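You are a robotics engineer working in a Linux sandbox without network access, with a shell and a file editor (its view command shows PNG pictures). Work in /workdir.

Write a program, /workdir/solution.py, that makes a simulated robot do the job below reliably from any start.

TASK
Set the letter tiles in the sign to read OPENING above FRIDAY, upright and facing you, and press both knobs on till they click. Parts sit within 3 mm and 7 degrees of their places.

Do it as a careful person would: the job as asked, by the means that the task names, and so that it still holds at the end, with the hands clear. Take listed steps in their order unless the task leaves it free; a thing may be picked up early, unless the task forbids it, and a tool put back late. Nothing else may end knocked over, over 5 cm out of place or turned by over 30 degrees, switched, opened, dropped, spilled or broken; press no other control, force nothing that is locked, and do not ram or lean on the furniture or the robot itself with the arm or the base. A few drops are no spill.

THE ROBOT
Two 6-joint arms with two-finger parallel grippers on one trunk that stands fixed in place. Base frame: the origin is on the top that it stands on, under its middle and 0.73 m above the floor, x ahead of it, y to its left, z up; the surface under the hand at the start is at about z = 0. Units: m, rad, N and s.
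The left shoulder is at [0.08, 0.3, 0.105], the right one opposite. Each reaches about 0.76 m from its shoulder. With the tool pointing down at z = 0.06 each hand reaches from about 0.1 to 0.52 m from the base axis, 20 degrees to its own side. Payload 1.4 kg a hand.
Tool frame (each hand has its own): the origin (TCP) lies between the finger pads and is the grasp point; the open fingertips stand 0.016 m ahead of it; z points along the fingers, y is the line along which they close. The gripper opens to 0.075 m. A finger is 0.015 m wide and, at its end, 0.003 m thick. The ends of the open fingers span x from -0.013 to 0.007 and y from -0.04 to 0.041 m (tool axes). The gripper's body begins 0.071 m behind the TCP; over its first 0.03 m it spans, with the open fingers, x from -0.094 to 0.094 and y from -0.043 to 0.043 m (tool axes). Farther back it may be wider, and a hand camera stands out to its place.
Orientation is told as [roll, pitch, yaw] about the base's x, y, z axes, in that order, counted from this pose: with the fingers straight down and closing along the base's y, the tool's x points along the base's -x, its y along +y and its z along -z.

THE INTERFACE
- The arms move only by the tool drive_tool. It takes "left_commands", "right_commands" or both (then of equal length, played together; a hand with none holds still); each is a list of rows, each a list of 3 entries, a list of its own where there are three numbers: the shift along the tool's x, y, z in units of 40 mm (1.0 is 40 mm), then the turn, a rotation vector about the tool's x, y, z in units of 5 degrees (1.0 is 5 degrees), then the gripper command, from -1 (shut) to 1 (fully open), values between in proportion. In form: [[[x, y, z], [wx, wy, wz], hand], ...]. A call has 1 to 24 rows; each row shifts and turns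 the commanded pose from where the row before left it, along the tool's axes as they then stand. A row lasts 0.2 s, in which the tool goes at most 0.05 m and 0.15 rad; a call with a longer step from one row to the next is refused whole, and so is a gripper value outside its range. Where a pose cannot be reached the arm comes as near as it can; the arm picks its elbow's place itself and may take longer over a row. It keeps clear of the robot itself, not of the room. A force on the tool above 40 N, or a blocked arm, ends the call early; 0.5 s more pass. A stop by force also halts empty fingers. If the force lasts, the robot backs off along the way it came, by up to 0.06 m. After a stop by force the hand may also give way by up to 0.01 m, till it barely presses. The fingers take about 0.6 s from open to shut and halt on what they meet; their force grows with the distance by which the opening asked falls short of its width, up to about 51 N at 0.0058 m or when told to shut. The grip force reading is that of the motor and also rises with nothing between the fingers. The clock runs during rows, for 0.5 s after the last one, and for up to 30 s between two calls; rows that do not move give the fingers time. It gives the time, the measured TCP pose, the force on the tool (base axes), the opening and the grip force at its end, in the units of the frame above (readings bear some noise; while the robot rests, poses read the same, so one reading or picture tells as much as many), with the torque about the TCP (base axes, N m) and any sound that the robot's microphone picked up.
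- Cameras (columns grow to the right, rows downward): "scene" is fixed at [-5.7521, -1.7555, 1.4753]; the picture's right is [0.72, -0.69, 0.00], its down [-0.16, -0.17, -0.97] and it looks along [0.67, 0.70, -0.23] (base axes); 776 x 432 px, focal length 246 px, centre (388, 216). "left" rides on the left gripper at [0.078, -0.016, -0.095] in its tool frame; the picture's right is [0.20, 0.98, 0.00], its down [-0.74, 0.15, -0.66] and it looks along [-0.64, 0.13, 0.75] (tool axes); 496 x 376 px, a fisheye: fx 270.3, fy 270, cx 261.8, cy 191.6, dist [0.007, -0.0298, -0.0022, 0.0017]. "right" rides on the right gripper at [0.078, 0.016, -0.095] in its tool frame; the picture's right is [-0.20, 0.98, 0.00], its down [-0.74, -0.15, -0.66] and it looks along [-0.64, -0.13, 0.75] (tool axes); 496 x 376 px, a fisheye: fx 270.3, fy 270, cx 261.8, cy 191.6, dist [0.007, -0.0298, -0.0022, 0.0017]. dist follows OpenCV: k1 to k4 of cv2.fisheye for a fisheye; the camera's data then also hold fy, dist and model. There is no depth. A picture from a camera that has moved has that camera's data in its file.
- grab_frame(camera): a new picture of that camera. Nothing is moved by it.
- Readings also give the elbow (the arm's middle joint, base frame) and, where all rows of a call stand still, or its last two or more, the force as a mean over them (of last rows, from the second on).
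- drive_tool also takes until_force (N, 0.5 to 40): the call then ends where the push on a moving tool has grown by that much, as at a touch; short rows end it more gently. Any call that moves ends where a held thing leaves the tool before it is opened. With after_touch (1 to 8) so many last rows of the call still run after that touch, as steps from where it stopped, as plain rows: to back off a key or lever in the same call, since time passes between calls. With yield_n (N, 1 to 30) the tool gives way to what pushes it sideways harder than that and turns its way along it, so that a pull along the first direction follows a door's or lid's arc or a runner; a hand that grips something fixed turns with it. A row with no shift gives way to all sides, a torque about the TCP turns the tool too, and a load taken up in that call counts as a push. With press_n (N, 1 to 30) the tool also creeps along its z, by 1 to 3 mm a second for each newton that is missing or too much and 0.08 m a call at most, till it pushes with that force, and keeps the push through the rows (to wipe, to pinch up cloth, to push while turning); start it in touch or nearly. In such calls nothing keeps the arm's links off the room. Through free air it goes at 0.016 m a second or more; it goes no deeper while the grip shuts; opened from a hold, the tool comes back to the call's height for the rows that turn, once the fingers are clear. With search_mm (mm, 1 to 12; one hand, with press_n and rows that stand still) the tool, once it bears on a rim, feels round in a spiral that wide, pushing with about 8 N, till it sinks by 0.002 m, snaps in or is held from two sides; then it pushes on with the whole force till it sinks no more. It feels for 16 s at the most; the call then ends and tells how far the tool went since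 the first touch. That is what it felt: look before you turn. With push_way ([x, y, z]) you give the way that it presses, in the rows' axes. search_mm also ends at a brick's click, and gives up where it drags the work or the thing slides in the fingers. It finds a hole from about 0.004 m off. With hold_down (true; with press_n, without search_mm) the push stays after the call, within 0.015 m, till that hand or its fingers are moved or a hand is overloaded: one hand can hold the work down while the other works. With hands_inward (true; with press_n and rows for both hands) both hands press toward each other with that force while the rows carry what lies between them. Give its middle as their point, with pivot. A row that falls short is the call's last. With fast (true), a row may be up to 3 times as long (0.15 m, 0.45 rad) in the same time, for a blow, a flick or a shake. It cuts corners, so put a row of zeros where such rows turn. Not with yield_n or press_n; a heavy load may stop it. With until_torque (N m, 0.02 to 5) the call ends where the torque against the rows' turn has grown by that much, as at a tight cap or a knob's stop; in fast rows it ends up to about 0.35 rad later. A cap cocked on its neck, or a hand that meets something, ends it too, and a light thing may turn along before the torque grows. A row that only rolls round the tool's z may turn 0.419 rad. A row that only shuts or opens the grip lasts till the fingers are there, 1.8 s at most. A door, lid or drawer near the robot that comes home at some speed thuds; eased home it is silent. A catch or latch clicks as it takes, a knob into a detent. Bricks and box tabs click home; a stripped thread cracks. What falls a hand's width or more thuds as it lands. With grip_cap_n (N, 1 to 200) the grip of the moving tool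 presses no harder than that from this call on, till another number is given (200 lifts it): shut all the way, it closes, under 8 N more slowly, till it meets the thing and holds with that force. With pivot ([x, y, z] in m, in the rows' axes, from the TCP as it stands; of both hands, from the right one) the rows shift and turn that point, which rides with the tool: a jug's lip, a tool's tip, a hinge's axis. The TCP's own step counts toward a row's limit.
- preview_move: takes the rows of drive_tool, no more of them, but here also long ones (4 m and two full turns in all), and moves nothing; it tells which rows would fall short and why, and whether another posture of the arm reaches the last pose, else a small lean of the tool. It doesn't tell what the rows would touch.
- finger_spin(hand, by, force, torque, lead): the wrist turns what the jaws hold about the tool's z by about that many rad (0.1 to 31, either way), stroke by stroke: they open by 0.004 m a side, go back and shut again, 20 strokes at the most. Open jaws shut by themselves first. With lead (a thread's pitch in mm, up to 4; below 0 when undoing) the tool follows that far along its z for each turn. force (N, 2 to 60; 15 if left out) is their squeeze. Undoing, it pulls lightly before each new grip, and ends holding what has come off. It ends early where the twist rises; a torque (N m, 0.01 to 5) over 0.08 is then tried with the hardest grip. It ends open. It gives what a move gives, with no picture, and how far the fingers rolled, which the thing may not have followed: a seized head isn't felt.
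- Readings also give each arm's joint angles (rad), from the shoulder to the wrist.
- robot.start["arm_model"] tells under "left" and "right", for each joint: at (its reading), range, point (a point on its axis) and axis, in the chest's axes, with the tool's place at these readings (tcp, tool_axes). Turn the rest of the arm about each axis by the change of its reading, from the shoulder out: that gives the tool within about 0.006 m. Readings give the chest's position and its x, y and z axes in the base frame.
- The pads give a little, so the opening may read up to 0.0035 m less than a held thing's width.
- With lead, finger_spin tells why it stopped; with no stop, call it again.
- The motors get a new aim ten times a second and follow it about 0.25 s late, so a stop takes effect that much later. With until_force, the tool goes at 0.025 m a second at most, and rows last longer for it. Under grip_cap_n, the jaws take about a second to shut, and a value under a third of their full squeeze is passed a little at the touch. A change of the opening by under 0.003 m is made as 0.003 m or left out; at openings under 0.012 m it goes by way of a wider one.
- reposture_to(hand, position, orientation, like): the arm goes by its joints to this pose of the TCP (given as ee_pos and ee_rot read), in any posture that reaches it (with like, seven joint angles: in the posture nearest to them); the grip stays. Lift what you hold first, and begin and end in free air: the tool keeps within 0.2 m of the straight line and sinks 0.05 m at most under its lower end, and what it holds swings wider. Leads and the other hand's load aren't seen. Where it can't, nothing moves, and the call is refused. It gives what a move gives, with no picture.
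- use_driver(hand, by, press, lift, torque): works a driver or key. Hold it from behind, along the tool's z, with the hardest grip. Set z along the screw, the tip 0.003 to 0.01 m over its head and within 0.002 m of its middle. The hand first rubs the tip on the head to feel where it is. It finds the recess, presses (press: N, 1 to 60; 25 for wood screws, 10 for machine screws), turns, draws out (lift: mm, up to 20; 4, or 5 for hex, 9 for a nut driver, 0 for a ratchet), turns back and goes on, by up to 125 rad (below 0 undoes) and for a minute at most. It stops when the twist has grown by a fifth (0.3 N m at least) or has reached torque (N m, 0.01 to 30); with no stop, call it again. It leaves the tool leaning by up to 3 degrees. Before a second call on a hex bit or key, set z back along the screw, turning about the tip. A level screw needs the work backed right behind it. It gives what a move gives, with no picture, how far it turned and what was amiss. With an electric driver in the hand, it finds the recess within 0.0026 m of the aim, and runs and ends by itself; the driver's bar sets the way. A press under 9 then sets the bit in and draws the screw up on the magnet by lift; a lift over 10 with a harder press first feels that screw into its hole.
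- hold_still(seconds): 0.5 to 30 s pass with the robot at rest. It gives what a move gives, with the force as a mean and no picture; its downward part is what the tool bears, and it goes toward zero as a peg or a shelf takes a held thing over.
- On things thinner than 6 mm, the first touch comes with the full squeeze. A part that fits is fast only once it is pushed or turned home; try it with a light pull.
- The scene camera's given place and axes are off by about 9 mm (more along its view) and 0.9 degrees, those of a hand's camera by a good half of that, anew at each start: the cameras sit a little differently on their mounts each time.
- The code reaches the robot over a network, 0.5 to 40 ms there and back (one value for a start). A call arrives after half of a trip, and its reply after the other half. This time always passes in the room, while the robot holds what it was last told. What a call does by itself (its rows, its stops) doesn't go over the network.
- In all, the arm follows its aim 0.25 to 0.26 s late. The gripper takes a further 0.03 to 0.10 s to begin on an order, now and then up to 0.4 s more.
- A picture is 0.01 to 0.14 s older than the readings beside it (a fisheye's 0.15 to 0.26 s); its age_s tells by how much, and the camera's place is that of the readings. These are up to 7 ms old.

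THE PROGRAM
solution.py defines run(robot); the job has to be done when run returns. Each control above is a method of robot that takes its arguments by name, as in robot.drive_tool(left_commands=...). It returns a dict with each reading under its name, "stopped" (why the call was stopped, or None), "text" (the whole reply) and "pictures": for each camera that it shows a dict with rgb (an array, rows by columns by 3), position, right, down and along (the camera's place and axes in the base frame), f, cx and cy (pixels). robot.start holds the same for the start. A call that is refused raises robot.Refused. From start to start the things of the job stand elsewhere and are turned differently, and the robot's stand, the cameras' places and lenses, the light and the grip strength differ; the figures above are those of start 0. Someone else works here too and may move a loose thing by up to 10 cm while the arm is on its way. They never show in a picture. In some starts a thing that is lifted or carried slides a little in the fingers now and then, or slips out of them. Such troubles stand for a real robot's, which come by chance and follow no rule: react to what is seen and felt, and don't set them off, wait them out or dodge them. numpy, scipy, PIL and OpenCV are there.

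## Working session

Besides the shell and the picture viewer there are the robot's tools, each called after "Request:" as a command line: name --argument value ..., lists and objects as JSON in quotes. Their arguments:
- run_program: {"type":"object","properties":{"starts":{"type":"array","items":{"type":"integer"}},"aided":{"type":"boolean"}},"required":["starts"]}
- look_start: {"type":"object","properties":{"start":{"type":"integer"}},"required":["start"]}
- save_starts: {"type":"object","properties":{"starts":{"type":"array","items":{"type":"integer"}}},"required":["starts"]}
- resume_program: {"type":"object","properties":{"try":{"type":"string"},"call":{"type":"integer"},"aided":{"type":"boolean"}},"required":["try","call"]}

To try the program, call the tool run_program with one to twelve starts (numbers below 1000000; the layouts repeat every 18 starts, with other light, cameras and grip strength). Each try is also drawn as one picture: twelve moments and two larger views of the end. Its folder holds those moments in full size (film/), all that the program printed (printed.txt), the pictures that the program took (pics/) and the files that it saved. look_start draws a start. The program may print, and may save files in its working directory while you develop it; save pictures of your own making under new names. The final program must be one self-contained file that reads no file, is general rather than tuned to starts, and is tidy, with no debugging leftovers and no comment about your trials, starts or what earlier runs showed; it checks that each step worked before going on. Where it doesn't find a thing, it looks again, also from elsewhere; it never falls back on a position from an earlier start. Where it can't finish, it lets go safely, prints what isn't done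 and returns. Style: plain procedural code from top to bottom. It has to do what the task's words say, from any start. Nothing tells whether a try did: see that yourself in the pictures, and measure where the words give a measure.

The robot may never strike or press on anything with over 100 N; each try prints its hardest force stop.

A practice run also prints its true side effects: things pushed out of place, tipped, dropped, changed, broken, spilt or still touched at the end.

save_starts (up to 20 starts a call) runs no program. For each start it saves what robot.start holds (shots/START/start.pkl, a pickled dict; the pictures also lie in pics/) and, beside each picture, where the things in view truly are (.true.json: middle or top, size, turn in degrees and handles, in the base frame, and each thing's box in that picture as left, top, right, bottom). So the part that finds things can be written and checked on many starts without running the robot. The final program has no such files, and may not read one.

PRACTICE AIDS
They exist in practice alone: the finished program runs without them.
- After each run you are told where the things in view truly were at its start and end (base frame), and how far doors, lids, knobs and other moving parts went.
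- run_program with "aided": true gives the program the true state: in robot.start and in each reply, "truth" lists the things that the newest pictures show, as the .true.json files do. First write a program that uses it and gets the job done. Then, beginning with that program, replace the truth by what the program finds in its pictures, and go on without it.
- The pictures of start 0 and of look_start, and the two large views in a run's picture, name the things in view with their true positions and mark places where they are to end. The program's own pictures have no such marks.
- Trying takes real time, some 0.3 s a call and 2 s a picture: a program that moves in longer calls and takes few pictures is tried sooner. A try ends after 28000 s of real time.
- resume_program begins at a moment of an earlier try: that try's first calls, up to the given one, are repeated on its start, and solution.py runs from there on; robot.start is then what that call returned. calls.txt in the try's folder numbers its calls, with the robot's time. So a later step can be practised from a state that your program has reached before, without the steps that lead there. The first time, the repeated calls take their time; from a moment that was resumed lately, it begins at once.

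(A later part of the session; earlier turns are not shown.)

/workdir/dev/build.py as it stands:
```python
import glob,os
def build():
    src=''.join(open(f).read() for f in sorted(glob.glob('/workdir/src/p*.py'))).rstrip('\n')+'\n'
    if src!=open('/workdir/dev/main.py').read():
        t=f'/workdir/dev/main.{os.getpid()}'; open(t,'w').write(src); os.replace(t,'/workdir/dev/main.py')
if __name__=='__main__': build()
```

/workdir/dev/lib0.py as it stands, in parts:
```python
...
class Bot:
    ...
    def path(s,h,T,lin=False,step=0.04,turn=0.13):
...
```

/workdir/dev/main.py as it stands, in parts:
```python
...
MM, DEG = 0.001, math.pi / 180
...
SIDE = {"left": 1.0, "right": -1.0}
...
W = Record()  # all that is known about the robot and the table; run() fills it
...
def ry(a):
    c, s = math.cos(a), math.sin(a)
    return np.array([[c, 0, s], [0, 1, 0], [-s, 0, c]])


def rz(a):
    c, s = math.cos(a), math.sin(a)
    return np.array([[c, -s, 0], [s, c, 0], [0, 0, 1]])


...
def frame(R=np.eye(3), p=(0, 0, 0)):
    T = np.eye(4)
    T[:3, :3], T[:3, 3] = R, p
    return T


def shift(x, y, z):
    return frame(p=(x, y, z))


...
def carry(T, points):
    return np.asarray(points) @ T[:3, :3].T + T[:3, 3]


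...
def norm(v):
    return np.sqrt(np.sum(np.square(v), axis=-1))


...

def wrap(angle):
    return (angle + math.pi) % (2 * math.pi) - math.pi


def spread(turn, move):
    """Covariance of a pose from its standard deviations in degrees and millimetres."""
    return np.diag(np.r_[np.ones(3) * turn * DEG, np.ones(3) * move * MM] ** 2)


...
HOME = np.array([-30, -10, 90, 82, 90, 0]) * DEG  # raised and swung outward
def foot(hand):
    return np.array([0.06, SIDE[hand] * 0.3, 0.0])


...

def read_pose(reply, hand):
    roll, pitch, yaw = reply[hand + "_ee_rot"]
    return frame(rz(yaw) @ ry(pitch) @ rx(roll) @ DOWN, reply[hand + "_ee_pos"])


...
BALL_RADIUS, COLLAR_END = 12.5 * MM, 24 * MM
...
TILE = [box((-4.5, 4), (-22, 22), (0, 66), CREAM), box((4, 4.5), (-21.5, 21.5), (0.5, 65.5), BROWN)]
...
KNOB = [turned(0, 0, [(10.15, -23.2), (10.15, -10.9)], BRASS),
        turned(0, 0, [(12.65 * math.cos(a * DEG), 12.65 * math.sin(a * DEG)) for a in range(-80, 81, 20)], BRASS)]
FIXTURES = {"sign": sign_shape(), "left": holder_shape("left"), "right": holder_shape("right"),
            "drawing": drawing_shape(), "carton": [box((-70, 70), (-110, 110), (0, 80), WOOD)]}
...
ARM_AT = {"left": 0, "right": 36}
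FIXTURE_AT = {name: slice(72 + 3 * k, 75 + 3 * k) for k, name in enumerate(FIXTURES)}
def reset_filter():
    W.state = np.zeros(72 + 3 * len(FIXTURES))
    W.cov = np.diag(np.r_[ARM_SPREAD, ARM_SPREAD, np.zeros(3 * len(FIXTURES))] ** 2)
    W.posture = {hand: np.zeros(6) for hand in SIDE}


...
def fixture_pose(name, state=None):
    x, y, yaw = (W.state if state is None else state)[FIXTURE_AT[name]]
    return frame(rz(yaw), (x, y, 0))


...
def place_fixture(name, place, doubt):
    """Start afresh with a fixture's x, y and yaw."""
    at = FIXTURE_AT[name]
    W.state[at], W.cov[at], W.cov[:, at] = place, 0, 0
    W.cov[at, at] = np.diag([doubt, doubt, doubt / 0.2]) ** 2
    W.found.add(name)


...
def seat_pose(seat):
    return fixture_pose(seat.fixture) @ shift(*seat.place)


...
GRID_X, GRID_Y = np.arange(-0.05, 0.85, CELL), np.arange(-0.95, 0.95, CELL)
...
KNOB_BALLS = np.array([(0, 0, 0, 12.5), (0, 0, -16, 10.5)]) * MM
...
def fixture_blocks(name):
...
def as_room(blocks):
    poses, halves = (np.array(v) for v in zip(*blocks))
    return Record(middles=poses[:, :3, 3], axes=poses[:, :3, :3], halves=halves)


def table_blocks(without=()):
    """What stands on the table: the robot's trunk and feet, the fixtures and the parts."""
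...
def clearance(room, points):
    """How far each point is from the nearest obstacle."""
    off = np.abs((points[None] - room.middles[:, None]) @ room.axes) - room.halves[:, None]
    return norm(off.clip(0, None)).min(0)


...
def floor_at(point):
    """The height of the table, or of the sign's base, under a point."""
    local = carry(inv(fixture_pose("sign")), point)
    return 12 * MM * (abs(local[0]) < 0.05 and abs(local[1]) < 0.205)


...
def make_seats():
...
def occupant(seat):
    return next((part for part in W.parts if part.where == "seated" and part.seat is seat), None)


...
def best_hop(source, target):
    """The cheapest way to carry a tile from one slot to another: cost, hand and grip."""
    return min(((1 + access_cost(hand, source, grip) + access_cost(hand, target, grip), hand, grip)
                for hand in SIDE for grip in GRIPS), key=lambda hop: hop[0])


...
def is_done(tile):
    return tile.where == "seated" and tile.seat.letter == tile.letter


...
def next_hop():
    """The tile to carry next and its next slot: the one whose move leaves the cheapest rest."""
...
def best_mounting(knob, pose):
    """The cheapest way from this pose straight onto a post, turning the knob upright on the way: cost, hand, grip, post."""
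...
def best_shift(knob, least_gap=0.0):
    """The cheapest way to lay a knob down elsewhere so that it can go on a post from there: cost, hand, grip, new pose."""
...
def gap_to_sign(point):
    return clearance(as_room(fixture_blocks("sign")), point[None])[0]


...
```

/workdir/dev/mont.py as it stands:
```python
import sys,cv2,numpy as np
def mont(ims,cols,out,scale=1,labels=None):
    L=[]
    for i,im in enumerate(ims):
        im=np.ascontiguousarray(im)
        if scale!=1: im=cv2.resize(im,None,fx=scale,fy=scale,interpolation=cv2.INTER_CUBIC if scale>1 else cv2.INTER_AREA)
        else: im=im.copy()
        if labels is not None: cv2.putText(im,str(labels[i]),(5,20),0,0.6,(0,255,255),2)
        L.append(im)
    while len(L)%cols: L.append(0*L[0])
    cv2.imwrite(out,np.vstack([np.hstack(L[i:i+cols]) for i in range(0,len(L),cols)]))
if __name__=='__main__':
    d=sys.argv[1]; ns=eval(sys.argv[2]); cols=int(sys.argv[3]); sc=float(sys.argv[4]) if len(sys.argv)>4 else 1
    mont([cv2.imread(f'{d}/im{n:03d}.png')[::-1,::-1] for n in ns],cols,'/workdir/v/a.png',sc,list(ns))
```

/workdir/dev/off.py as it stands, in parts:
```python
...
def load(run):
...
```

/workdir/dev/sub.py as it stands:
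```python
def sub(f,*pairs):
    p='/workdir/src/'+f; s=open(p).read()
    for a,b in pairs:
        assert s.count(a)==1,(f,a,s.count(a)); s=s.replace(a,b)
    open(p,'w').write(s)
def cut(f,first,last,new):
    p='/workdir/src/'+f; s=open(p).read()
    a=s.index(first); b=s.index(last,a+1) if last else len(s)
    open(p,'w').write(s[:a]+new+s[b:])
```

```bash
cd /workdir/dev; grep -n "read_pose\|wrap(" *.py | grep -v "^main\|^final_out" | head; cat > t55.py <<'EOF'
from st import *
import os
np.set_printoptions(precision=2,suppress=True,linewidth=200)
LAY={}
for d in sorted(glob.glob('/workdir/runs/01[6-9]_start*')+glob.glob('/workdir/runs/02[01]_start*')):
    if not os.path.exists(d+'/looks.pkl'): continue
    f=open(d+'/looks.pkl','rb'); L=[]
    while True:
        try: L.append(pickle.load(f))
        except Exception: break
    if len(L)<30: continue
    s=int(d.split('start')[1])
    LAY[s%18]=dict(state=L[min(60,len(L)-1)]['state'],found=L[-1]['found'],mount=L[-1]['mount'],knobs=[p[4] for p in L[3]['parts'] if not p[1]],where=[p[2] for p in L[3]['parts'] if not p[1]])
pickle.dump(LAY,open('/tmp/lay.pkl','wb'))
for k in sorted(LAY):
    st=LAY[k]['state']
    print(k,*[n[:2]+' %.2f %.2f %4.0f'%tuple(st[FIXTURE_AT[n]]*(1,1,1/DEG)) for n in FIXTURES],sep=' | ')
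EOF
python3 t55.py
```

```text
off.py:15:        h=d['h']; q=inverse(h,read_pose(d['r'],h)); c=d['cam']
off.py:18:            image=cv2.imread(f'/workdir/runs/{run}/im{d["n"]:03d}.png')[::-1,::-1,::-1].copy(),mount=inv(read_pose(d['r'],h))@C))
replay.py:27:    def wrap(f=f,g=getattr(main,f)):
replay.py:31:    wrap()
0 | si 0.29 -0.20    0 | le 0.20 0.09  -25 | ri 0.35 -0.55  -26 | dr 0.62 0.11    2 | ca 0.63 -0.60    6
1 | si 0.30 0.01    0 | le 0.39 0.34  -33 | ri 0.44 -0.29  -26 | dr 0.62 0.28    3 | ca 0.65 -0.39    7
2 | si 0.31 -0.10    1 | le 0.26 0.25   -4 | ri 0.27 -0.49   10 | dr 0.56 0.17   12 | ca 0.66 -0.49    7
3 | si 0.30 -0.10   -0 | le 0.24 0.26   -9 | ri 0.30 -0.49  -26 | dr 0.62 0.19   -5 | ca 0.64 -0.50    6
4 | si 0.30 -0.10   -0 | le 0.36 0.30   35 | ri 0.40 -0.49    5 | dr 0.61 0.18    1 | ca 0.63 -0.50   -2
5 | si 0.31 -0.10   -0 | le 0.22 0.24  -16 | ri 0.31 -0.46   14 | dr 0.49 0.15   17 | ca 0.65 -0.50    6
6 | si 0.30 0.20   -0 | le 0.25 0.59   -4 | ri 0.40 -0.17  -35 | dr 0.57 0.51   -7 | ca 0.64 -0.20    6
7 | si 0.29 -0.10   -0 | le 0.39 0.27    3 | ri 0.23 -0.50   -2 | dr 0.61 0.15   10 | ca 0.63 -0.50    6
8 | si 0.31 -0.20    0 | le 0.22 0.10  -30 | ri 0.29 -0.55  -11 | dr 0.54 0.15   -8 | ca 0.65 -0.60    6
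9 | si 0.32 -0.20   -0 | le 0.36 0.13  -19 | ri 0.33 -0.56  -30 | dr 0.59 0.08   -1 | ca 0.66 -0.61    5
10 | si 0.31 -0.15   -0 | le 0.24 0.24  -37 | ri 0.26 -0.55   19 | dr 0.60 0.21   -6 | ca 0.65 -0.55    6
11 | si 0.31 -0.10    0 | le 0.43 0.23  -14 | ri 0.45 -0.34    7 | dr 0.64 0.26    0 | ca 0.65 -0.50    6
12 | si 0.20 -0.20    0 | le 0.30 0.13  -20 | ri 0.17 -0.54    2 | dr 0.52 0.15   -6 | ca 0.54 -0.60    6
13 | si 0.30 -0.20    0 | le 0.28 0.17  -18 | ri 0.45 -0.54  -10 | dr 0.53 0.13    0 | ca 0.00 0.00    0
14 | si 0.31 -0.00   -0 | le 0.43 0.34    3 | ri 0.46 -0.28  -20 | dr 0.63 0.26    3 | ca 0.65 -0.40    6
15 | si 0.31 0.20   -1 | le 0.27 0.58   -2 | ri 0.27 -0.17   22 | dr 0.63 0.49   -5 | ca 0.64 -0.21    5
16 | si 0.30 -0.00   -0 | le 0.37 0.34    7 | ri 0.43 -0.25  -36 | dr 0.60 0.35   -1 | ca 0.64 -0.41    6
```

```bash
cd /workdir/dev; python3 - <<'EOF'
from sub import *
cut('p1_base.py','def wrap(angle)','def spread','')
cut('p1_base.py','def read_pose',None,'')
EOF
tail -8 ../src/p1_base.py; python3 build.py; head -30 rv.py; cat > t56.py <<'EOF'
import sys,pickle,time
import main as M
from main import *
np.set_printoptions(precision=2,suppress=True,linewidth=200)
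LAY=pickle.load(open('/tmp/lay.pkl','rb'))
def layout(seed):
    r=np.random.default_rng(seed)
    reset_filter(); make_seats(); W.costs={}; W.misses=[]; W.wrist_stop={h:math.inf for h in SIDE}; W.found=set(); W.parts=[]
    W.mount=LAY[0]['mount']; W.q={h:HOME.copy() for h in SIDE}
    W.state[:72]=LAY[int(r.integers(17))]['state'][:72]
    for h in SIDE:
        W.state[ARM_AT[h]+21:ARM_AT[h]+24]*=0.3; W.state[ARM_AT[h]+30:ARM_AT[h]+36]=0
    sx=0.21 if r.random()<0.15 else 0.31; sy=r.choice([-0.2,-0.15,-0.1,0,0.1,0.15,0.2])
    place_fixture('sign',(sx,sy,0),0.01)
    place_fixture('carton',(sx+0.34,sy-0.4,0.1),0.01)
    place_fixture('drawing',(sx+r.uniform(0.19,0.34),sy+r.uniform(0.25,0.36),r.uniform(-10,17)*DEG),0.01)
    for h in SIDE:
        for k in range(2000):
            W.found.discard(h); room=as_room(table_blocks())
            place_fixture(h,(sx+r.uniform(-0.1,0.15),sy+SIDE[h]*r.uniform(0.24,0.4),r.uniform(-37,37)*DEG),0.01)
            pts=carry(fixture_pose(h),np.array([(x,y,0.01) for x in np.linspace(-.055,.055,5) for y in np.linspace(-.11,.11,9)]))
            rad=[min(norm((seat_pose(s)[:3,3]-foot(g))[:2]) for g in SIDE) for s in W.seats if s.fixture==h]
            if clearance(room,pts).min()>0.025 and max(rad)<0.53 and min(rad)>0.165: break
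        else: return False
    W.tiles=[Record(name=l,shape=TILE,where='seated',seat=seat,pose=np.eye(4),slant=0.0,wedged=False,letter=None if l=='S' else l) for seat,l in zip(W.seats[13:],'DNAIRGOYPSIEFN')]
    W.parts=list(W.tiles); return True
def desc(): return ' | '.join(n[:2]+' %.2f %.2f %3.0f'%tuple(W.state[FIXTURE_AT[n]]*(1,1,1/DEG)) for n in list(FIXTURES)[:4])
if __name__=='__main__':
  for seed in range(int(sys.argv[1]),int(sys.argv[2])):
    if not layout(seed): continue
    hops=0; worst=0; t=time.time()
    for _ in range(50):
        tile,seat=next_hop()
        if not tile: break
        worst=max(worst,best_hop(tile.seat,seat)[0]); tile.seat=seat; hops+=1
    left=[(t_.name,t_.seat.name) for t_ in W.tiles if t_.letter and not is_done(t_)]
    print(seed,desc(),'hops',hops,'worst %.1f'%worst,left,[s.name for s in W.seats[:13] if not occupant(s)],flush=True)
EOF
export OMP_NUM_THREADS=1; (timeout 500 python3 t56.py 0 50 > /tmp/a.txt &  timeout 500 python3 t56.py 50 100 > /tmp/b.txt; wait); cat /tmp/a.txt /tmp/b.txt | wc -l; cat /tmp/a.txt /tmp/b.txt | grep -v "\[\] \[\]"; cat /tmp/a.txt /tmp/b.txt | grep -o "hops [0-9]*" | sort | uniq -c
```

```text
        return -1.0
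    return min((q - LOWEST).min(), (HIGHEST - q).min(), q[2] - 14 * DEG, q[1] + 55 * DEG, W.wrist_stop[hand] - wrist_bend(q))


def tool_pose(p, heading=0.0, pitch=0.0):
    return frame(rz(heading) @ ry(-pitch) @ DOWN, p)


"""Review a live run."""
from off import *
import glob
def load_run(run):
    d=glob.glob(f'/workdir/runs/{run}*')[0]
    def allof(f):
        out=[]; f=open(f,'rb')
        while True:
            try: out.append(pickle.load(f))
            except Exception: return out
    return allof(d+'/calls.pkl'),{l['n']:l for l in allof(d+'/looks.pkl')}
def image_of(calls,n): return cv2.imdecode(calls[n][2]['png'],1)[::-1,::-1].copy()
_pal={}
def pic_of(calls,looks,n):
    l=looks[n]; make_seats()
    if id(calls) not in _pal:
        first=min(looks)
        _pal[id(calls)]={h:make_palette([image_of(calls,k) for k in range(first) if calls[k][0]=='grab_frame' and calls[k][1]['camera']==h]) for h in SIDE}
    W.palette=_pal[id(calls)]
    W.state,W.cov,W.mount,W.found=l['state'].copy(),l['cov'].astype(float),l['mount'],set(l['found'])
    W.posture={h:l['q'] for h in SIDE}
    seats={s.name:s for s in W.seats+W.posts}
    W.parts=[Record(name=a,shape=TILE if t else KNOB,where=w,seat=seats.get(s),pose=p.copy(),slant=0.0,wedged=False) for a,t,w,s,p in l['parts']]
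    pic=Record(hand=l['hand'],image=image_of(calls,n),q=l['q'],lag=l['lag'],opening=l['opening'],gripper=hand_shape(l['opening']),camera=l['camera'],n=n)
    develop(pic); return pic
def label(im,t):
    cv2.putText(im,str(t),(5,18),0,0.6,(0,255,255),2); return im
def overlay(pic,scale=1):
    th=scenery(pic); return label(draw(pic,th[1:],scale,th[:1]),pic.n)
if __name__=='__main__':
99
      5 hops 13
     10 hops 14
      8 hops 15
     16 hops 16
     21 hops 17
     22 hops 18
      4 hops 19
      8 hops 20
      4 hops 21
      1 hops 22
```

```bash
cd /workdir/dev; sed -i 's/^from main import \*/from main import *\ndef read_pose(reply, hand):\n    roll, pitch, yaw = reply[hand + "_ee_rot"]\n    return frame(rz(yaw) @ ry(pitch) @ rx(roll) @ DOWN, reply[hand + "_ee_pos"])/' off.py; sed -i 's/l=looks\[n\]; make_seats()/l=looks[n]; make_seats(); W.wrist_stop={h:math.inf for h in SIDE}/' rv.py; cat > t57.py <<'EOF'
from t56 import *
import cv2
def setup(seed):
    if not layout(seed): return None
    r=np.random.default_rng(seed+1000)
    W.table=np.ones((len(GRID_X),len(GRID_Y)))
    sx,sy,_=W.state[FIXTURE_AT['sign']]
    room=as_room(table_blocks())
    for k in range(500):
        p=np.array([sx+r.uniform(-0.12,0.17),sy+r.uniform(-0.55,0.55),0])
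        pose=shift(p[0],p[1],floor_at(p))@frame(rz(r.uniform(0,6.28)))@frame(ry(84*DEG),(0.004,0,BALL_RADIUS))
        c=clearance(room,carry(pose,KNOB_BALLS[:,:3])).min()
        rad=min(norm((p-foot(h))[:2]) for h in SIDE)
        if 0.0122<c<0.06 and 0.14<rad<0.5: break
    knob=Record(name='k',shape=KNOB,where='loose',pose=pose,failed=[],clicked=False); W.parts.append(knob); W.knobs=[knob]
    return knob,c,rad
def fill():
    for _ in range(50):
        todo=[t for t in W.tiles if t.letter and not is_done(t)]
        if not todo: break
        todo[0].seat=[s for s in W.seats[:13] if s.letter==todo[0].letter and not occupant(s)][0]
    W.costs={}
def near(p):
    return min((clearance(as_room(fixture_blocks(n)),p[None])[0],n) for n in W.found)[1]
if __name__=='__main__':
  for seed in range(int(sys.argv[1]),int(sys.argv[2])):
    got=setup(seed)
    if not got: continue
    knob,c,rad=got; t=time.time()
    early=gap_to_sign(knob.pose[:3,3])<0.045
    e=best_shift(knob,0.06)[0] if early else None
    if early and e<math.inf: res='early %.1f'%e
    else:
        fill(); m=best_mounting(knob,knob.pose)[0]; s=best_shift(knob)[0] if m>1 else math.inf
        res=('EARLYFAIL ' if early else '')+'late %.1f'%min(m,s)
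    print(seed,desc(),'knob',knob.pose[:3,3],'axis',knob.pose[:2,2],'clear %.0f'%(c/MM),near(knob.pose[:3,3]),'rad %.2f'%rad,res,'t %.0f'%(time.time()-t),flush=True)
EOF
export OMP_NUM_THREADS=1; (timeout 560 python3 t57.py 0 150 > /tmp/a.txt &  timeout 560 python3 t57.py 150 300 > /tmp/b.txt; wait); cat /tmp/a.txt /tmp/b.txt | wc -l; cat /tmp/a.txt /tmp/b.txt | grep -E "inf|FAIL" | cut -d'|' -f1,4- | sed 's/| dr.*knob//' ; cat /tmp/a.txt /tmp/b.txt | grep -oE "(early|late) [0-9]" | sort | uniq -c
```

```text
261
     71 early 0
      2 early 1
      1 early 3
      1 early 4
    173 late 0
     13 late 1
```

```bash
cd /workdir; awk 'length>120 && $0 !~ /^ +note\(/ {print FILENAME":"FNR": "$0}' src/p*.py | sed 's#src/##'
```

```text
p1_base.py:157:     return min((q - LOWEST).min(), (HIGHEST - q).min(), q[2] - 14 * DEG, q[1] + 55 * DEG, W.wrist_stop[hand] - wrist_bend(q))
p2_shapes.py:88:     roots = [solid([(x, k * (half + y), z) for z, xs, ys in [(-36.3, (-55.2, 5.3), (3.2, 18.3)), (-57, (-70, 9), (1, 31)),
p3_vision.py:66:     body = np.median([colour_of(cv2.blur(image[12:44, 180:300].astype(np.float32), (5, 5))) for image in images], (0, 1, 2))
p3_vision.py:149:         best = (best + np.argmax([score[each, best + k] + 1e-9 * (k == 0) for k in (-1, 0, 1)], 0) - 1).clip(1, len(steps) - 2)
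p4_filter.py:34:     return errors[OFFSET] + errors[SAG] * levers(hand, q) * 4 - (USUAL_PLAY + errors[PLAY]) * np.clip(lag / FRICTION, -1, 1)
p4_filter.py:121:             things.append((part.shape, inv(W.mount[pic.hand]) @ part.pose if part.where == pic.hand else view @ pose_of(part)))
p5_find.py:22:         steady = Record(chance=np.zeros_like(group[0].chance), root=np.uint8(np.mean([pic.root for pic in group], 0, np.float32)))
p5_find.py:49:         weight = (sample(free, pixels) * in_view(pixels) * np.minimum(1, (0.4 / norm(points)) ** 3)).reshape(views.shape)
p5_find.py:62:     rays = unit(np.array([(x, y, 0) for x in np.linspace(low[0], high[0], 24) for y in np.linspace(low[1], high[1], 28)]) - eye)
p5_find.py:89:         points = carry(inv(camera_pose(pic)) @ fixture_pose(name), np.concatenate([part.points for part in FIXTURES[name][:2]]))
p6_room.py:9:                                    ([-5.5, -24.3, -55.2, -70], [5.9, 4.1, 5.3, 9], [0, 0.6, 3.2, 1], [2.6, 6.9, 18.3, 31]))
p6_room.py:68:         blocks.append(block(frame(np.transpose([x, np.cross(z, x), z]), a), (-55, 55), (-55, 55), (-50, norm(b - a) / MM + 50)))
p7_move.py:54:                                                  if "out of reach" in line or "leant on" in line and not W.leaning), None)
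p7_move.py:123:     """Take the arm through joint goals at so many metres a row, and let it come to rest; free tells that it touches nothing."""
p7_move.py:143:     """Joint angles that bring a frame on the tool to its goal by as few joints as will do, since each lands a little off."""
p7_move.py:154:         best = min(best, (norm(now + J @ step) ** 2 + norm(scatter) ** 2 + beyond ** 2, step), key=lambda trial: trial[0])
p7_move.py:217:             vias = [q + (raised(q) - q) * random.uniform(0.2, 1) + random.normal(size=6) * 9 * DEG for q in (start, goal)]
p7_move.py:283:     names = sorted(W.found & {"sign", "left", "right"}, key=lambda name: norm(fixture_pose(name)[:3, 3] - tool_now(hand)[:3, 3]))
p7_move.py:284:     pic.fits = {name: sight_fixture(pic, name) for name in names if norm(fixture_pose(name)[:3, 3] - tool_now(hand)[:3, 3]) < 0.45}
p7_move.py:324:     seen, slid = (fit(pic, TILE, M, cov, others + [(TILE_SHADE, M)], reach) for cov, reach in ((firm, 3), (firm + turning, 12)))
p7_move.py:356:     trials = [fit(pic, TILE, seat @ aslant(tile.slant), cov, scenery(pic, [tile]), 5, np.array([0, lean, 0, 0, 0, 0])) for lean in leans]
p7_move.py:368:     depth = cast(unit(at), [(things[0], inv(W.mount[hand]))] + [(solids, inv(camera) @ T) for solids, T in things[1:]])[0]
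p7_move.py:387:             for slant, off, distance in [(s * DEG, o * DEG, d) for s in (15, 35, 55) for o in (20, 38) for d in (0.2, 0.26, 0.34)]:
p7s_survey.py:19:     "S": [[(10, 45), (6, 50), (-4, 51), (-9, 47), (-9, 41), (-3, 37.5), (5, 35), (11, 31), (10, 24), (3, 21), (-6, 22), (-11, 27)]],
p7s_survey.py:73:         points, normal = np.concatenate([carry(seat_pose(seat), FACE_POINTS) for seat in seats]), -fixture_pose(name)[:3, 0]
p7t_loose.py:19:     return turns + [T @ frame(ry(90 * DEG) @ rz(flip), (-TILE_TALL / 2, 0, TILE_THICK / 2)) for T in turns[:4] for flip in (0, math.pi)]
p7t_loose.py:29:     known.append(([piece for piece in FIXTURES["sign"] if piece.material == BRASS], inv(pic.camera) @ fixture_pose("sign")))
p7t_loose.py:38:         if distance < 0.5 and areas[0] < area * (distance / FOCAL[0] / MM) ** 2 < areas[1] and norm(TABLE_POINTS - point * (1, 1, 0)).min() < 0.08:
p7t_loose.py:67:     return shown[inside & telling].sum() / (np.sum(inside & telling) + alike[~inside & telling].sum() + 12) * min(1, share + 0.3) ** 0.5
p7t_loose.py:72:     others = [other.pose[:3, 3] for other in W.parts if other.where == "loose" and other is not part and other.shape is part.shape]
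p7t_loose.py:75:     starts = [(pic, pose) for _, pic, point in sorted(places, key=lambda place: place[0])[:8] for pose in resting_poses(part.shape, point)]
p7t_loose.py:99:             known = np.maximum(known, 2.5 * view_quality(pic.hand, tool, points, UP, world_things(pic.opening, [part]))).clip(0, 0.99)
p8_plan.py:9:                for name, rows, wall in [("sign", SIGN_ROWS, SIGN_WALL)] + [(h, HOLDER_ROWS[h], HOLDER_WALL) for h in SIDE]
p8_plan.py:49:         if len(poses) >= 3 and tilts[0] < (1 if seat.fixture == "sign" else 7) and tilts[1] < (3 if seat.fixture == "sign" else 11):
p8_plan.py:56:                 W.costs[key] = (0.03 * tilts[1] + 0.004 * tilts[-1] + 0.3 * (4 - len(poses)) + 0.02 * max(0, 10 - slack) + 0.05 * max(0, 7 - clear / MM)
p8_plan.py:101:     tiles = [part for part in W.parts if part.shape is TILE and part.letter and part.where == "seated" and not is_done(part)]
p8_plan.py:106:             rest = pairing([other for other in tiles if other is not tile], [s for s in free if s is not way[-1]] + [tile.seat])
p9_tiles.py:8: ENTRIES = [(1, 6, 4.5, 0), (1, 8, 7, 0), (1, 6, 4.5, 0.9), (1, 6, 4.5, -0.9), (-1, 6, 4.5, 0), (1, 10, 4, 0), (-1, 8, 7, 0)]
p9_tiles.py:55:         return carry(inv(seat_pose(seat)), tool_now(hand)[:3, 3]) - carry(inv(seat_pose(seat)), grip_poses([height])[0][:3, 3])
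p9_tiles.py:80:     tile.pose = tile.gripped = clamped(inv(tool_now(hand)) @ seat_pose(seat) @ shift(0, tile.pose[1, 3], 0) @ aslant(tile.slant))
p9_tiles.py:108:         return 5 * beside + tilt_between(poses[0], S @ inv(tile.pose)) / DEG + max(0, 5 - clear / MM) + 0.5 * side * tile.pose[0, 1]
p9_tiles.py:113:     """Dip one corner of the tile into the slot, slide it to the slot's end and go down. Tells whether the aim was true."""
p9_tiles.py:177:     path = slot_poses(hand, tile, seat, rise_heights(seat.wall + 0.016, max(seat.wall + 0.017, height() - 0.012)), aside / 2)[::-1]
p9_tiles.py:181:         follow(hand, path + slot_poses(hand, tile, seat, [rim + 0.007], corner * (1.2 * MM - inside), -corner * tilt, across))
p9_tiles.py:199:     """Free slots that the hand can set its tile in as it now holds it: the tile's own first, then those of the holders."""
p9_tiles.py:208:                 ranked.append((0.1 * lean + 0.3 * len(neighbours(seat)) + (seat.fixture == "sign") + 2 * W.misses.count(seat.name), seat))
p9k_knobs.py:11:     """The tool's pose for gripping a thing about a point at some height over the table, as deep as the table lets it."""
p9k_knobs.py:23:     """A grip is (quarter turns from the knob's axis, pitch, lean, play): even quarters take the ball, odd ones both ends.
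p9k_knobs.py:57:     return (0.08 * max(0, 5.5 - clear / MM) ** 2 + 0.04 * max(0, 12 - body / MM) + 0.03 * max(0, 12 - spare(hand, joints[0]) / DEG)
p9k_knobs.py:71:             cost = 0.06 * max(0, 15 - body / MM) + 0.08 * max(0, 4 - tips / MM) + 0.03 * max(0, 15 - spare(hand, q) / DEG)
p9k_knobs.py:72:             cost += 0.15 * abs(q[5]) + 0.15 * abs(q[4] - math.pi / 2) + 3 * max(0, norm((T[:3, 3] - foot(hand))[:2]) - 0.45)
p9k_knobs.py:89:                 cost += sum(norm(place - pose[:3, 3]) < 0.02 and tried[:3] == (hand, quarter, pitch) for place, tried in knob.failed)
p9k_knobs.py:90:                 seen = [view_quality(hand, shift(0, 0, rise) @ T, carry(pose, KNOB_BALLS[:, :3]), UP, things) > 0 for rise in (0.024, 0.06)]
p9k_knobs.py:107:     """The cheapest way from this pose straight onto a post, turning the knob upright on the way: cost, hand, grip, post."""
p9k_knobs.py:120:     usable = (on_table(TABLE_POINTS) > 0.8) & (TABLE_POINTS[:, 0] > 0.14) & (radius > 0.16) & (radius < 0.43) & (clear > 0.035)
p9k_knobs.py:137:     """The cheapest way to lay a knob down elsewhere so that it can go on a post from there: cost, hand, grip, new pose."""
p9k_knobs.py:138:     grips = [(quarter, pitch, lean, play) for quarter in (0, 0.8, 1, 1.2, 2, 2.8, 3, 3.2) for pitch in (0, -18, 18, -36, 36)
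p9k_knobs.py:187:             quality = view_quality(hand, tool_now(hand), carry(before, KNOB_BALLS[:, :3]), UP, world_things(opening, [knob]))
p9k_knobs.py:252:     stances += [tool_pose(spot + 0.02 * UP, heading) for spot in free_spots(part) for heading in np.arange(-90, 91, 45) * DEG]
p9k_knobs.py:253:     costs = [hold_cost(hand, room, T, balls) + 2 * (k >= len(stances) - 5 * len(free_spots(part))) for k, T in enumerate(stances)]
p9k_knobs.py:276:         nudge(hand, knob.pose @ shift(0, 0, -COLLAR_END), goal(height, aside) @ shift(0, 0, -COLLAR_END), PEG_SLACK, free)
pz_run.py:28:     W.tiles, W.knobs = [], [Record(name=f"the {count} knob", shape=KNOB, where="lost", pose=shift(0, 0, 9), failed=[], clicked=False)
pz_run.py:38:     W.tiles = [Record(name="a spare tile", shape=TILE, where="seated", seat=seat, pose=np.eye(4), slant=0.0, wedged=False,
pz_run.py:102:             attempt(advance_knob, min(waiting, key=lambda knob: best_mounting(knob, knob.pose)[0] if knob.where == "loose" else -1))
pz_run.py:117:     undone = [f"slot {seat.name} lacks its {seat.letter}" for seat in W.seats[:13] if not (occupant(seat) and is_done(occupant(seat)))]
```

```bash
cd /workdir; ls; wc -l src/p*.py; awk 'length>120 && $0 !~ /^ +note\(/ {print FILENAME":"FNR": "$0}' src/p*.py
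```

```text
dev
pics
runs
shots
solution.py
src
src_bak_016
src_bak_017
src_bak_018
src_bak_020
start0
v
   163 src/p1_base.py
   103 src/p2_shapes.py
   185 src/p3_vision.py
   153 src/p4_filter.py
   118 src/p5_find.py
   129 src/p6_room.py
   403 src/p7_move.py
   175 src/p7s_survey.py
   114 src/p7t_loose.py
   112 src/p8_plan.py
   261 src/p9_tiles.py
   379 src/p9k_knobs.py
   120 src/pz_run.py
  2415 total
src/p1_base.py:157:     return min((q - LOWEST).min(), (HIGHEST - q).min(), q[2] - 14 * DEG, q[1] + 55 * DEG, W.wrist_stop[hand] - wrist_bend(q))
src/p2_shapes.py:88:     roots = [solid([(x, k * (half + y), z) for z, xs, ys in [(-36.3, (-55.2, 5.3), (3.2, 18.3)), (-57, (-70, 9), (1, 31)),
src/p3_vision.py:66:     body = np.median([colour_of(cv2.blur(image[12:44, 180:300].astype(np.float32), (5, 5))) for image in images], (0, 1, 2))
src/p3_vision.py:149:         best = (best + np.argmax([score[each, best + k] + 1e-9 * (k == 0) for k in (-1, 0, 1)], 0) - 1).clip(1, len(steps) - 2)
src/p4_filter.py:34:     return errors[OFFSET] + errors[SAG] * levers(hand, q) * 4 - (USUAL_PLAY + errors[PLAY]) * np.clip(lag / FRICTION, -1, 1)
src/p4_filter.py:121:             things.append((part.shape, inv(W.mount[pic.hand]) @ part.pose if part.where == pic.hand else view @ pose_of(part)))
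src/p5_find.py:22:         steady = Record(chance=np.zeros_like(group[0].chance), root=np.uint8(np.mean([pic.root for pic in group], 0, np.float32)))
src/p5_find.py:49:         weight = (sample(free, pixels) * in_view(pixels) * np.minimum(1, (0.4 / norm(points)) ** 3)).reshape(views.shape)
src/p5_find.py:62:     rays = unit(np.array([(x, y, 0) for x in np.linspace(low[0], high[0], 24) for y in np.linspace(low[1], high[1], 28)]) - eye)
src/p5_find.py:89:         points = carry(inv(camera_pose(pic)) @ fixture_pose(name), np.concatenate([part.points for part in FIXTURES[name][:2]]))
src/p6_room.py:9:                                    ([-5.5, -24.3, -55.2, -70], [5.9, 4.1, 5.3, 9], [0, 0.6, 3.2, 1], [2.6, 6.9, 18.3, 31]))
src/p6_room.py:68:         blocks.append(block(frame(np.transpose([x, np.cross(z, x), z]), a), (-55, 55), (-55, 55), (-50, norm(b - a) / MM + 50)))
src/p7_move.py:54:                                                  if "out of reach" in line or "leant on" in line and not W.leaning), None)
src/p7_move.py:123:     """Take the arm through joint goals at so many metres a row, and let it come to rest; free tells that it touches nothing."""
src/p7_move.py:143:     """Joint angles that bring a frame on the tool to its goal by as few joints as will do, since each lands a little off."""
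src/p7_move.py:154:         best = min(best, (norm(now + J @ step) ** 2 + norm(scatter) ** 2 + beyond ** 2, step), key=lambda trial: trial[0])
src/p7_move.py:217:             vias = [q + (raised(q) - q) * random.uniform(0.2, 1) + random.normal(size=6) * 9 * DEG for q in (start, goal)]
src/p7_move.py:283:     names = sorted(W.found & {"sign", "left", "right"}, key=lambda name: norm(fixture_pose(name)[:3, 3] - tool_now(hand)[:3, 3]))
src/p7_move.py:284:     pic.fits = {name: sight_fixture(pic, name) for name in names if norm(fixture_pose(name)[:3, 3] - tool_now(hand)[:3, 3]) < 0.45}
src/p7_move.py:324:     seen, slid = (fit(pic, TILE, M, cov, others + [(TILE_SHADE, M)], reach) for cov, reach in ((firm, 3), (firm + turning, 12)))
src/p7_move.py:356:     trials = [fit(pic, TILE, seat @ aslant(tile.slant), cov, scenery(pic, [tile]), 5, np.array([0, lean, 0, 0, 0, 0])) for lean in leans]
src/p7_move.py:368:     depth = cast(unit(at), [(things[0], inv(W.mount[hand]))] + [(solids, inv(camera) @ T) for solids, T in things[1:]])[0]
src/p7_move.py:387:             for slant, off, distance in [(s * DEG, o * DEG, d) for s in (15, 35, 55) for o in (20, 38) for d in (0.2, 0.26, 0.34)]:
src/p7s_survey.py:19:     "S": [[(10, 45), (6, 50), (-4, 51), (-9, 47), (-9, 41), (-3, 37.5), (5, 35), (11, 31), (10, 24), (3, 21), (-6, 22), (-11, 27)]],
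src/p7s_survey.py:73:         points, normal = np.concatenate([carry(seat_pose(seat), FACE_POINTS) for seat in seats]), -fixture_pose(name)[:3, 0]
src/p7t_loose.py:19:     return turns + [T @ frame(ry(90 * DEG) @ rz(flip), (-TILE_TALL / 2, 0, TILE_THICK / 2)) for T in turns[:4] for flip in (0, math.pi)]
src/p7t_loose.py:29:     known.append(([piece for piece in FIXTURES["sign"] if piece.material == BRASS], inv(pic.camera) @ fixture_pose("sign")))
src/p7t_loose.py:38:         if distance < 0.5 and areas[0] < area * (distance / FOCAL[0] / MM) ** 2 < areas[1] and norm(TABLE_POINTS - point * (1, 1, 0)).min() < 0.08:
src/p7t_loose.py:67:     return shown[inside & telling].sum() / (np.sum(inside & telling) + alike[~inside & telling].sum() + 12) * min(1, share + 0.3) ** 0.5
src/p7t_loose.py:72:     others = [other.pose[:3, 3] for other in W.parts if other.where == "loose" and other is not part and other.shape is part.shape]
src/p7t_loose.py:75:     starts = [(pic, pose) for _, pic, point in sorted(places, key=lambda place: place[0])[:8] for pose in resting_poses(part.shape, point)]
src/p7t_loose.py:99:             known = np.maximum(known, 2.5 * view_quality(pic.hand, tool, points, UP, world_things(pic.opening, [part]))).clip(0, 0.99)
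src/p8_plan.py:9:                for name, rows, wall in [("sign", SIGN_ROWS, SIGN_WALL)] + [(h, HOLDER_ROWS[h], HOLDER_WALL) for h in SIDE]
src/p8_plan.py:49:         if len(poses) >= 3 and tilts[0] < (1 if seat.fixture == "sign" else 7) and tilts[1] < (3 if seat.fixture == "sign" else 11):
src/p8_plan.py:56:                 W.costs[key] = (0.03 * tilts[1] + 0.004 * tilts[-1] + 0.3 * (4 - len(poses)) + 0.02 * max(0, 10 - slack) + 0.05 * max(0, 7 - clear / MM)
src/p8_plan.py:101:     tiles = [part for part in W.parts if part.shape is TILE and part.letter and part.where == "seated" and not is_done(part)]
src/p8_plan.py:106:             rest = pairing([other for other in tiles if other is not tile], [s for s in free if s is not way[-1]] + [tile.seat])
src/p9_tiles.py:8: ENTRIES = [(1, 6, 4.5, 0), (1, 8, 7, 0), (1, 6, 4.5, 0.9), (1, 6, 4.5, -0.9), (-1, 6, 4.5, 0), (1, 10, 4, 0), (-1, 8, 7, 0)]
src/p9_tiles.py:55:         return carry(inv(seat_pose(seat)), tool_now(hand)[:3, 3]) - carry(inv(seat_pose(seat)), grip_poses([height])[0][:3, 3])
src/p9_tiles.py:80:     tile.pose = tile.gripped = clamped(inv(tool_now(hand)) @ seat_pose(seat) @ shift(0, tile.pose[1, 3], 0) @ aslant(tile.slant))
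src/p9_tiles.py:108:         return 5 * beside + tilt_between(poses[0], S @ inv(tile.pose)) / DEG + max(0, 5 - clear / MM) + 0.5 * side * tile.pose[0, 1]
src/p9_tiles.py:113:     """Dip one corner of the tile into the slot, slide it to the slot's end and go down. Tells whether the aim was true."""
src/p9_tiles.py:177:     path = slot_poses(hand, tile, seat, rise_heights(seat.wall + 0.016, max(seat.wall + 0.017, height() - 0.012)), aside / 2)[::-1]
src/p9_tiles.py:181:         follow(hand, path + slot_poses(hand, tile, seat, [rim + 0.007], corner * (1.2 * MM - inside), -corner * tilt, across))
src/p9_tiles.py:199:     """Free slots that the hand can set its tile in as it now holds it: the tile's own first, then those of the holders."""
src/p9_tiles.py:208:                 ranked.append((0.1 * lean + 0.3 * len(neighbours(seat)) + (seat.fixture == "sign") + 2 * W.misses.count(seat.name), seat))
src/p9k_knobs.py:11:     """The tool's pose for gripping a thing about a point at some height over the table, as deep as the table lets it."""
src/p9k_knobs.py:23:     """A grip is (quarter turns from the knob's axis, pitch, lean, play): even quarters take the ball, odd ones both ends.
src/p9k_knobs.py:57:     return (0.08 * max(0, 5.5 - clear / MM) ** 2 + 0.04 * max(0, 12 - body / MM) + 0.03 * max(0, 12 - spare(hand, joints[0]) / DEG)
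src/p9k_knobs.py:71:             cost = 0.06 * max(0, 15 - body / MM) + 0.08 * max(0, 4 - tips / MM) + 0.03 * max(0, 15 - spare(hand, q) / DEG)
src/p9k_knobs.py:72:             cost += 0.15 * abs(q[5]) + 0.15 * abs(q[4] - math.pi / 2) + 3 * max(0, norm((T[:3, 3] - foot(hand))[:2]) - 0.45)
src/p9k_knobs.py:89:                 cost += sum(norm(place - pose[:3, 3]) < 0.02 and tried[:3] == (hand, quarter, pitch) for place, tried in knob.failed)
src/p9k_knobs.py:90:                 seen = [view_quality(hand, shift(0, 0, rise) @ T, carry(pose, KNOB_BALLS[:, :3]), UP, things) > 0 for rise in (0.024, 0.06)]
src/p9k_knobs.py:107:     """The cheapest way from this pose straight onto a post, turning the knob upright on the way: cost, hand, grip, post."""
src/p9k_knobs.py:120:     usable = (on_table(TABLE_POINTS) > 0.8) & (TABLE_POINTS[:, 0] > 0.14) & (radius > 0.16) & (radius < 0.43) & (clear > 0.035)
src/p9k_knobs.py:137:     """The cheapest way to lay a knob down elsewhere so that it can go on a post from there: cost, hand, grip, new pose."""
src/p9k_knobs.py:138:     grips = [(quarter, pitch, lean, play) for quarter in (0, 0.8, 1, 1.2, 2, 2.8, 3, 3.2) for pitch in (0, -18, 18, -36, 36)
src/p9k_knobs.py:187:             quality = view_quality(hand, tool_now(hand), carry(before, KNOB_BALLS[:, :3]), UP, world_things(opening, [knob]))
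src/p9k_knobs.py:252:     stances += [tool_pose(spot + 0.02 * UP, heading) for spot in free_spots(part) for heading in np.arange(-90, 91, 45) * DEG]
src/p9k_knobs.py:253:     costs = [hold_cost(hand, room, T, balls) + 2 * (k >= len(stances) - 5 * len(free_spots(part))) for k, T in enumerate(stances)]
src/p9k_knobs.py:276:         nudge(hand, knob.pose @ shift(0, 0, -COLLAR_END), goal(height, aside) @ shift(0, 0, -COLLAR_END), PEG_SLACK, free)
src/pz_run.py:28:     W.tiles, W.knobs = [], [Record(name=f"the {count} knob", shape=KNOB, where="lost", pose=shift(0, 0, 9), failed=[], clicked=False)
src/pz_run.py:38:     W.tiles = [Record(name="a spare tile", shape=TILE, where="seated", seat=seat, pose=np.eye(4), slant=0.0, wedged=False,
src/pz_run.py:102:             attempt(advance_knob, min(waiting, key=lambda knob: best_mounting(knob, knob.pose)[0] if knob.where == "loose" else -1))
src/pz_run.py:117:     undone = [f"slot {seat.name} lacks its {seat.letter}" for seat in W.seats[:13] if not (occupant(seat) and is_done(occupant(seat)))]
```

```bash
cd /workdir; cat dev/final.py; cat dev/sub.py; cat dev/build.py; cat dev/stub.py
```

```text
"""main.py without its notes -> the final program; reports names that nothing uses."""
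import re,ast,sys
import build; build.build()
s=open('/workdir/dev/main.py').read()
s=s.replace('def note(*a):\n    pass\n\n\n','')
s=re.sub(r'(?m)^ +note\(.*\n','',s)
assert 'note(' not in s
tree=ast.parse(s)
loads={n.id for n in ast.walk(tree) if isinstance(n,ast.Name) and isinstance(n.ctx,ast.Load)}
attrs={n.attr for n in ast.walk(tree) if isinstance(n,ast.Attribute) and isinstance(n.ctx,ast.Load)}
for n in ast.walk(tree):
    if isinstance(n,ast.FunctionDef):
        if n.name not in loads and n.name!='run': print('unused def',n.name)
        L={m.id for m in ast.walk(n) if isinstance(m,ast.Name) and isinstance(m.ctx,ast.Load)}
        for m in ast.walk(n):
            if isinstance(m,ast.Name) and isinstance(m.ctx,ast.Store) and m.id not in L and m.id!='_': print('unused local',n.name,m.id)
            if isinstance(m,ast.arg) and m.arg not in L: print('unused arg',n.name,m.arg)
    if isinstance(n,ast.Attribute) and isinstance(n.ctx,ast.Store) and n.attr not in attrs: print('unused attr',n.attr)
    if isinstance(n,ast.Call) and getattr(n.func,'id','')=='Record':
        for k in n.keywords:
            if k.arg not in attrs: print('unused field',k.arg)
    if isinstance(n,(ast.Import,ast.ImportFrom)):
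        for a in n.names:
            if (a.asname or a.name) not in loads: print('unused import',a.name)
for n in tree.body:
    for m in ast.walk(n) if isinstance(n,ast.Assign) else []:
        if isinstance(m,ast.Name) and isinstance(m.ctx,ast.Store) and m.id not in loads and m.id!='_': print('unused global',m.id)
import builtins
stores={n.id for n in ast.walk(tree) if isinstance(n,ast.Name) and isinstance(n.ctx,ast.Store)}|{n.name for n in ast.walk(tree) if isinstance(n,(ast.FunctionDef,ast.ClassDef,ast.ExceptHandler))}|{n.arg for n in ast.walk(tree) if isinstance(n,ast.arg)}|{a.asname or a.name for n in ast.walk(tree) if isinstance(n,(ast.Import,ast.ImportFrom)) for a in n.names}
print('undefined',loads-stores-set(dir(builtins)))
print('lines',s.count('\n'),'longest',max(map(len,s.splitlines())),'over 120:',sum(len(l)>120 for l in s.splitlines()))
open('/workdir/dev/final_out.py','w').write(s)
def sub(f,*pairs):
    p='/workdir/src/'+f; s=open(p).read()
    for a,b in pairs:
        assert s.count(a)==1,(f,a,s.count(a)); s=s.replace(a,b)
    open(p,'w').write(s)
def cut(f,first,last,new):
    p='/workdir/src/'+f; s=open(p).read()
    a=s.index(first); b=s.index(last,a+1) if last else len(s)
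    open(p,'w').write(s[:a]+new+s[b:])
import glob,os
def build():
    src=''.join(open(f).read() for f in sorted(glob.glob('/workdir/src/p*.py'))).rstrip('\n')+'\n'
    if src!=open('/workdir/dev/main.py').read():
        t=f'/workdir/dev/main.{os.getpid()}'; open(t,'w').write(src); os.replace(t,'/workdir/dev/main.py')
if __name__=='__main__': build()
import sys; sys.path.insert(0,'/workdir/dev')
import harness
def run(robot): harness.run(robot)
```

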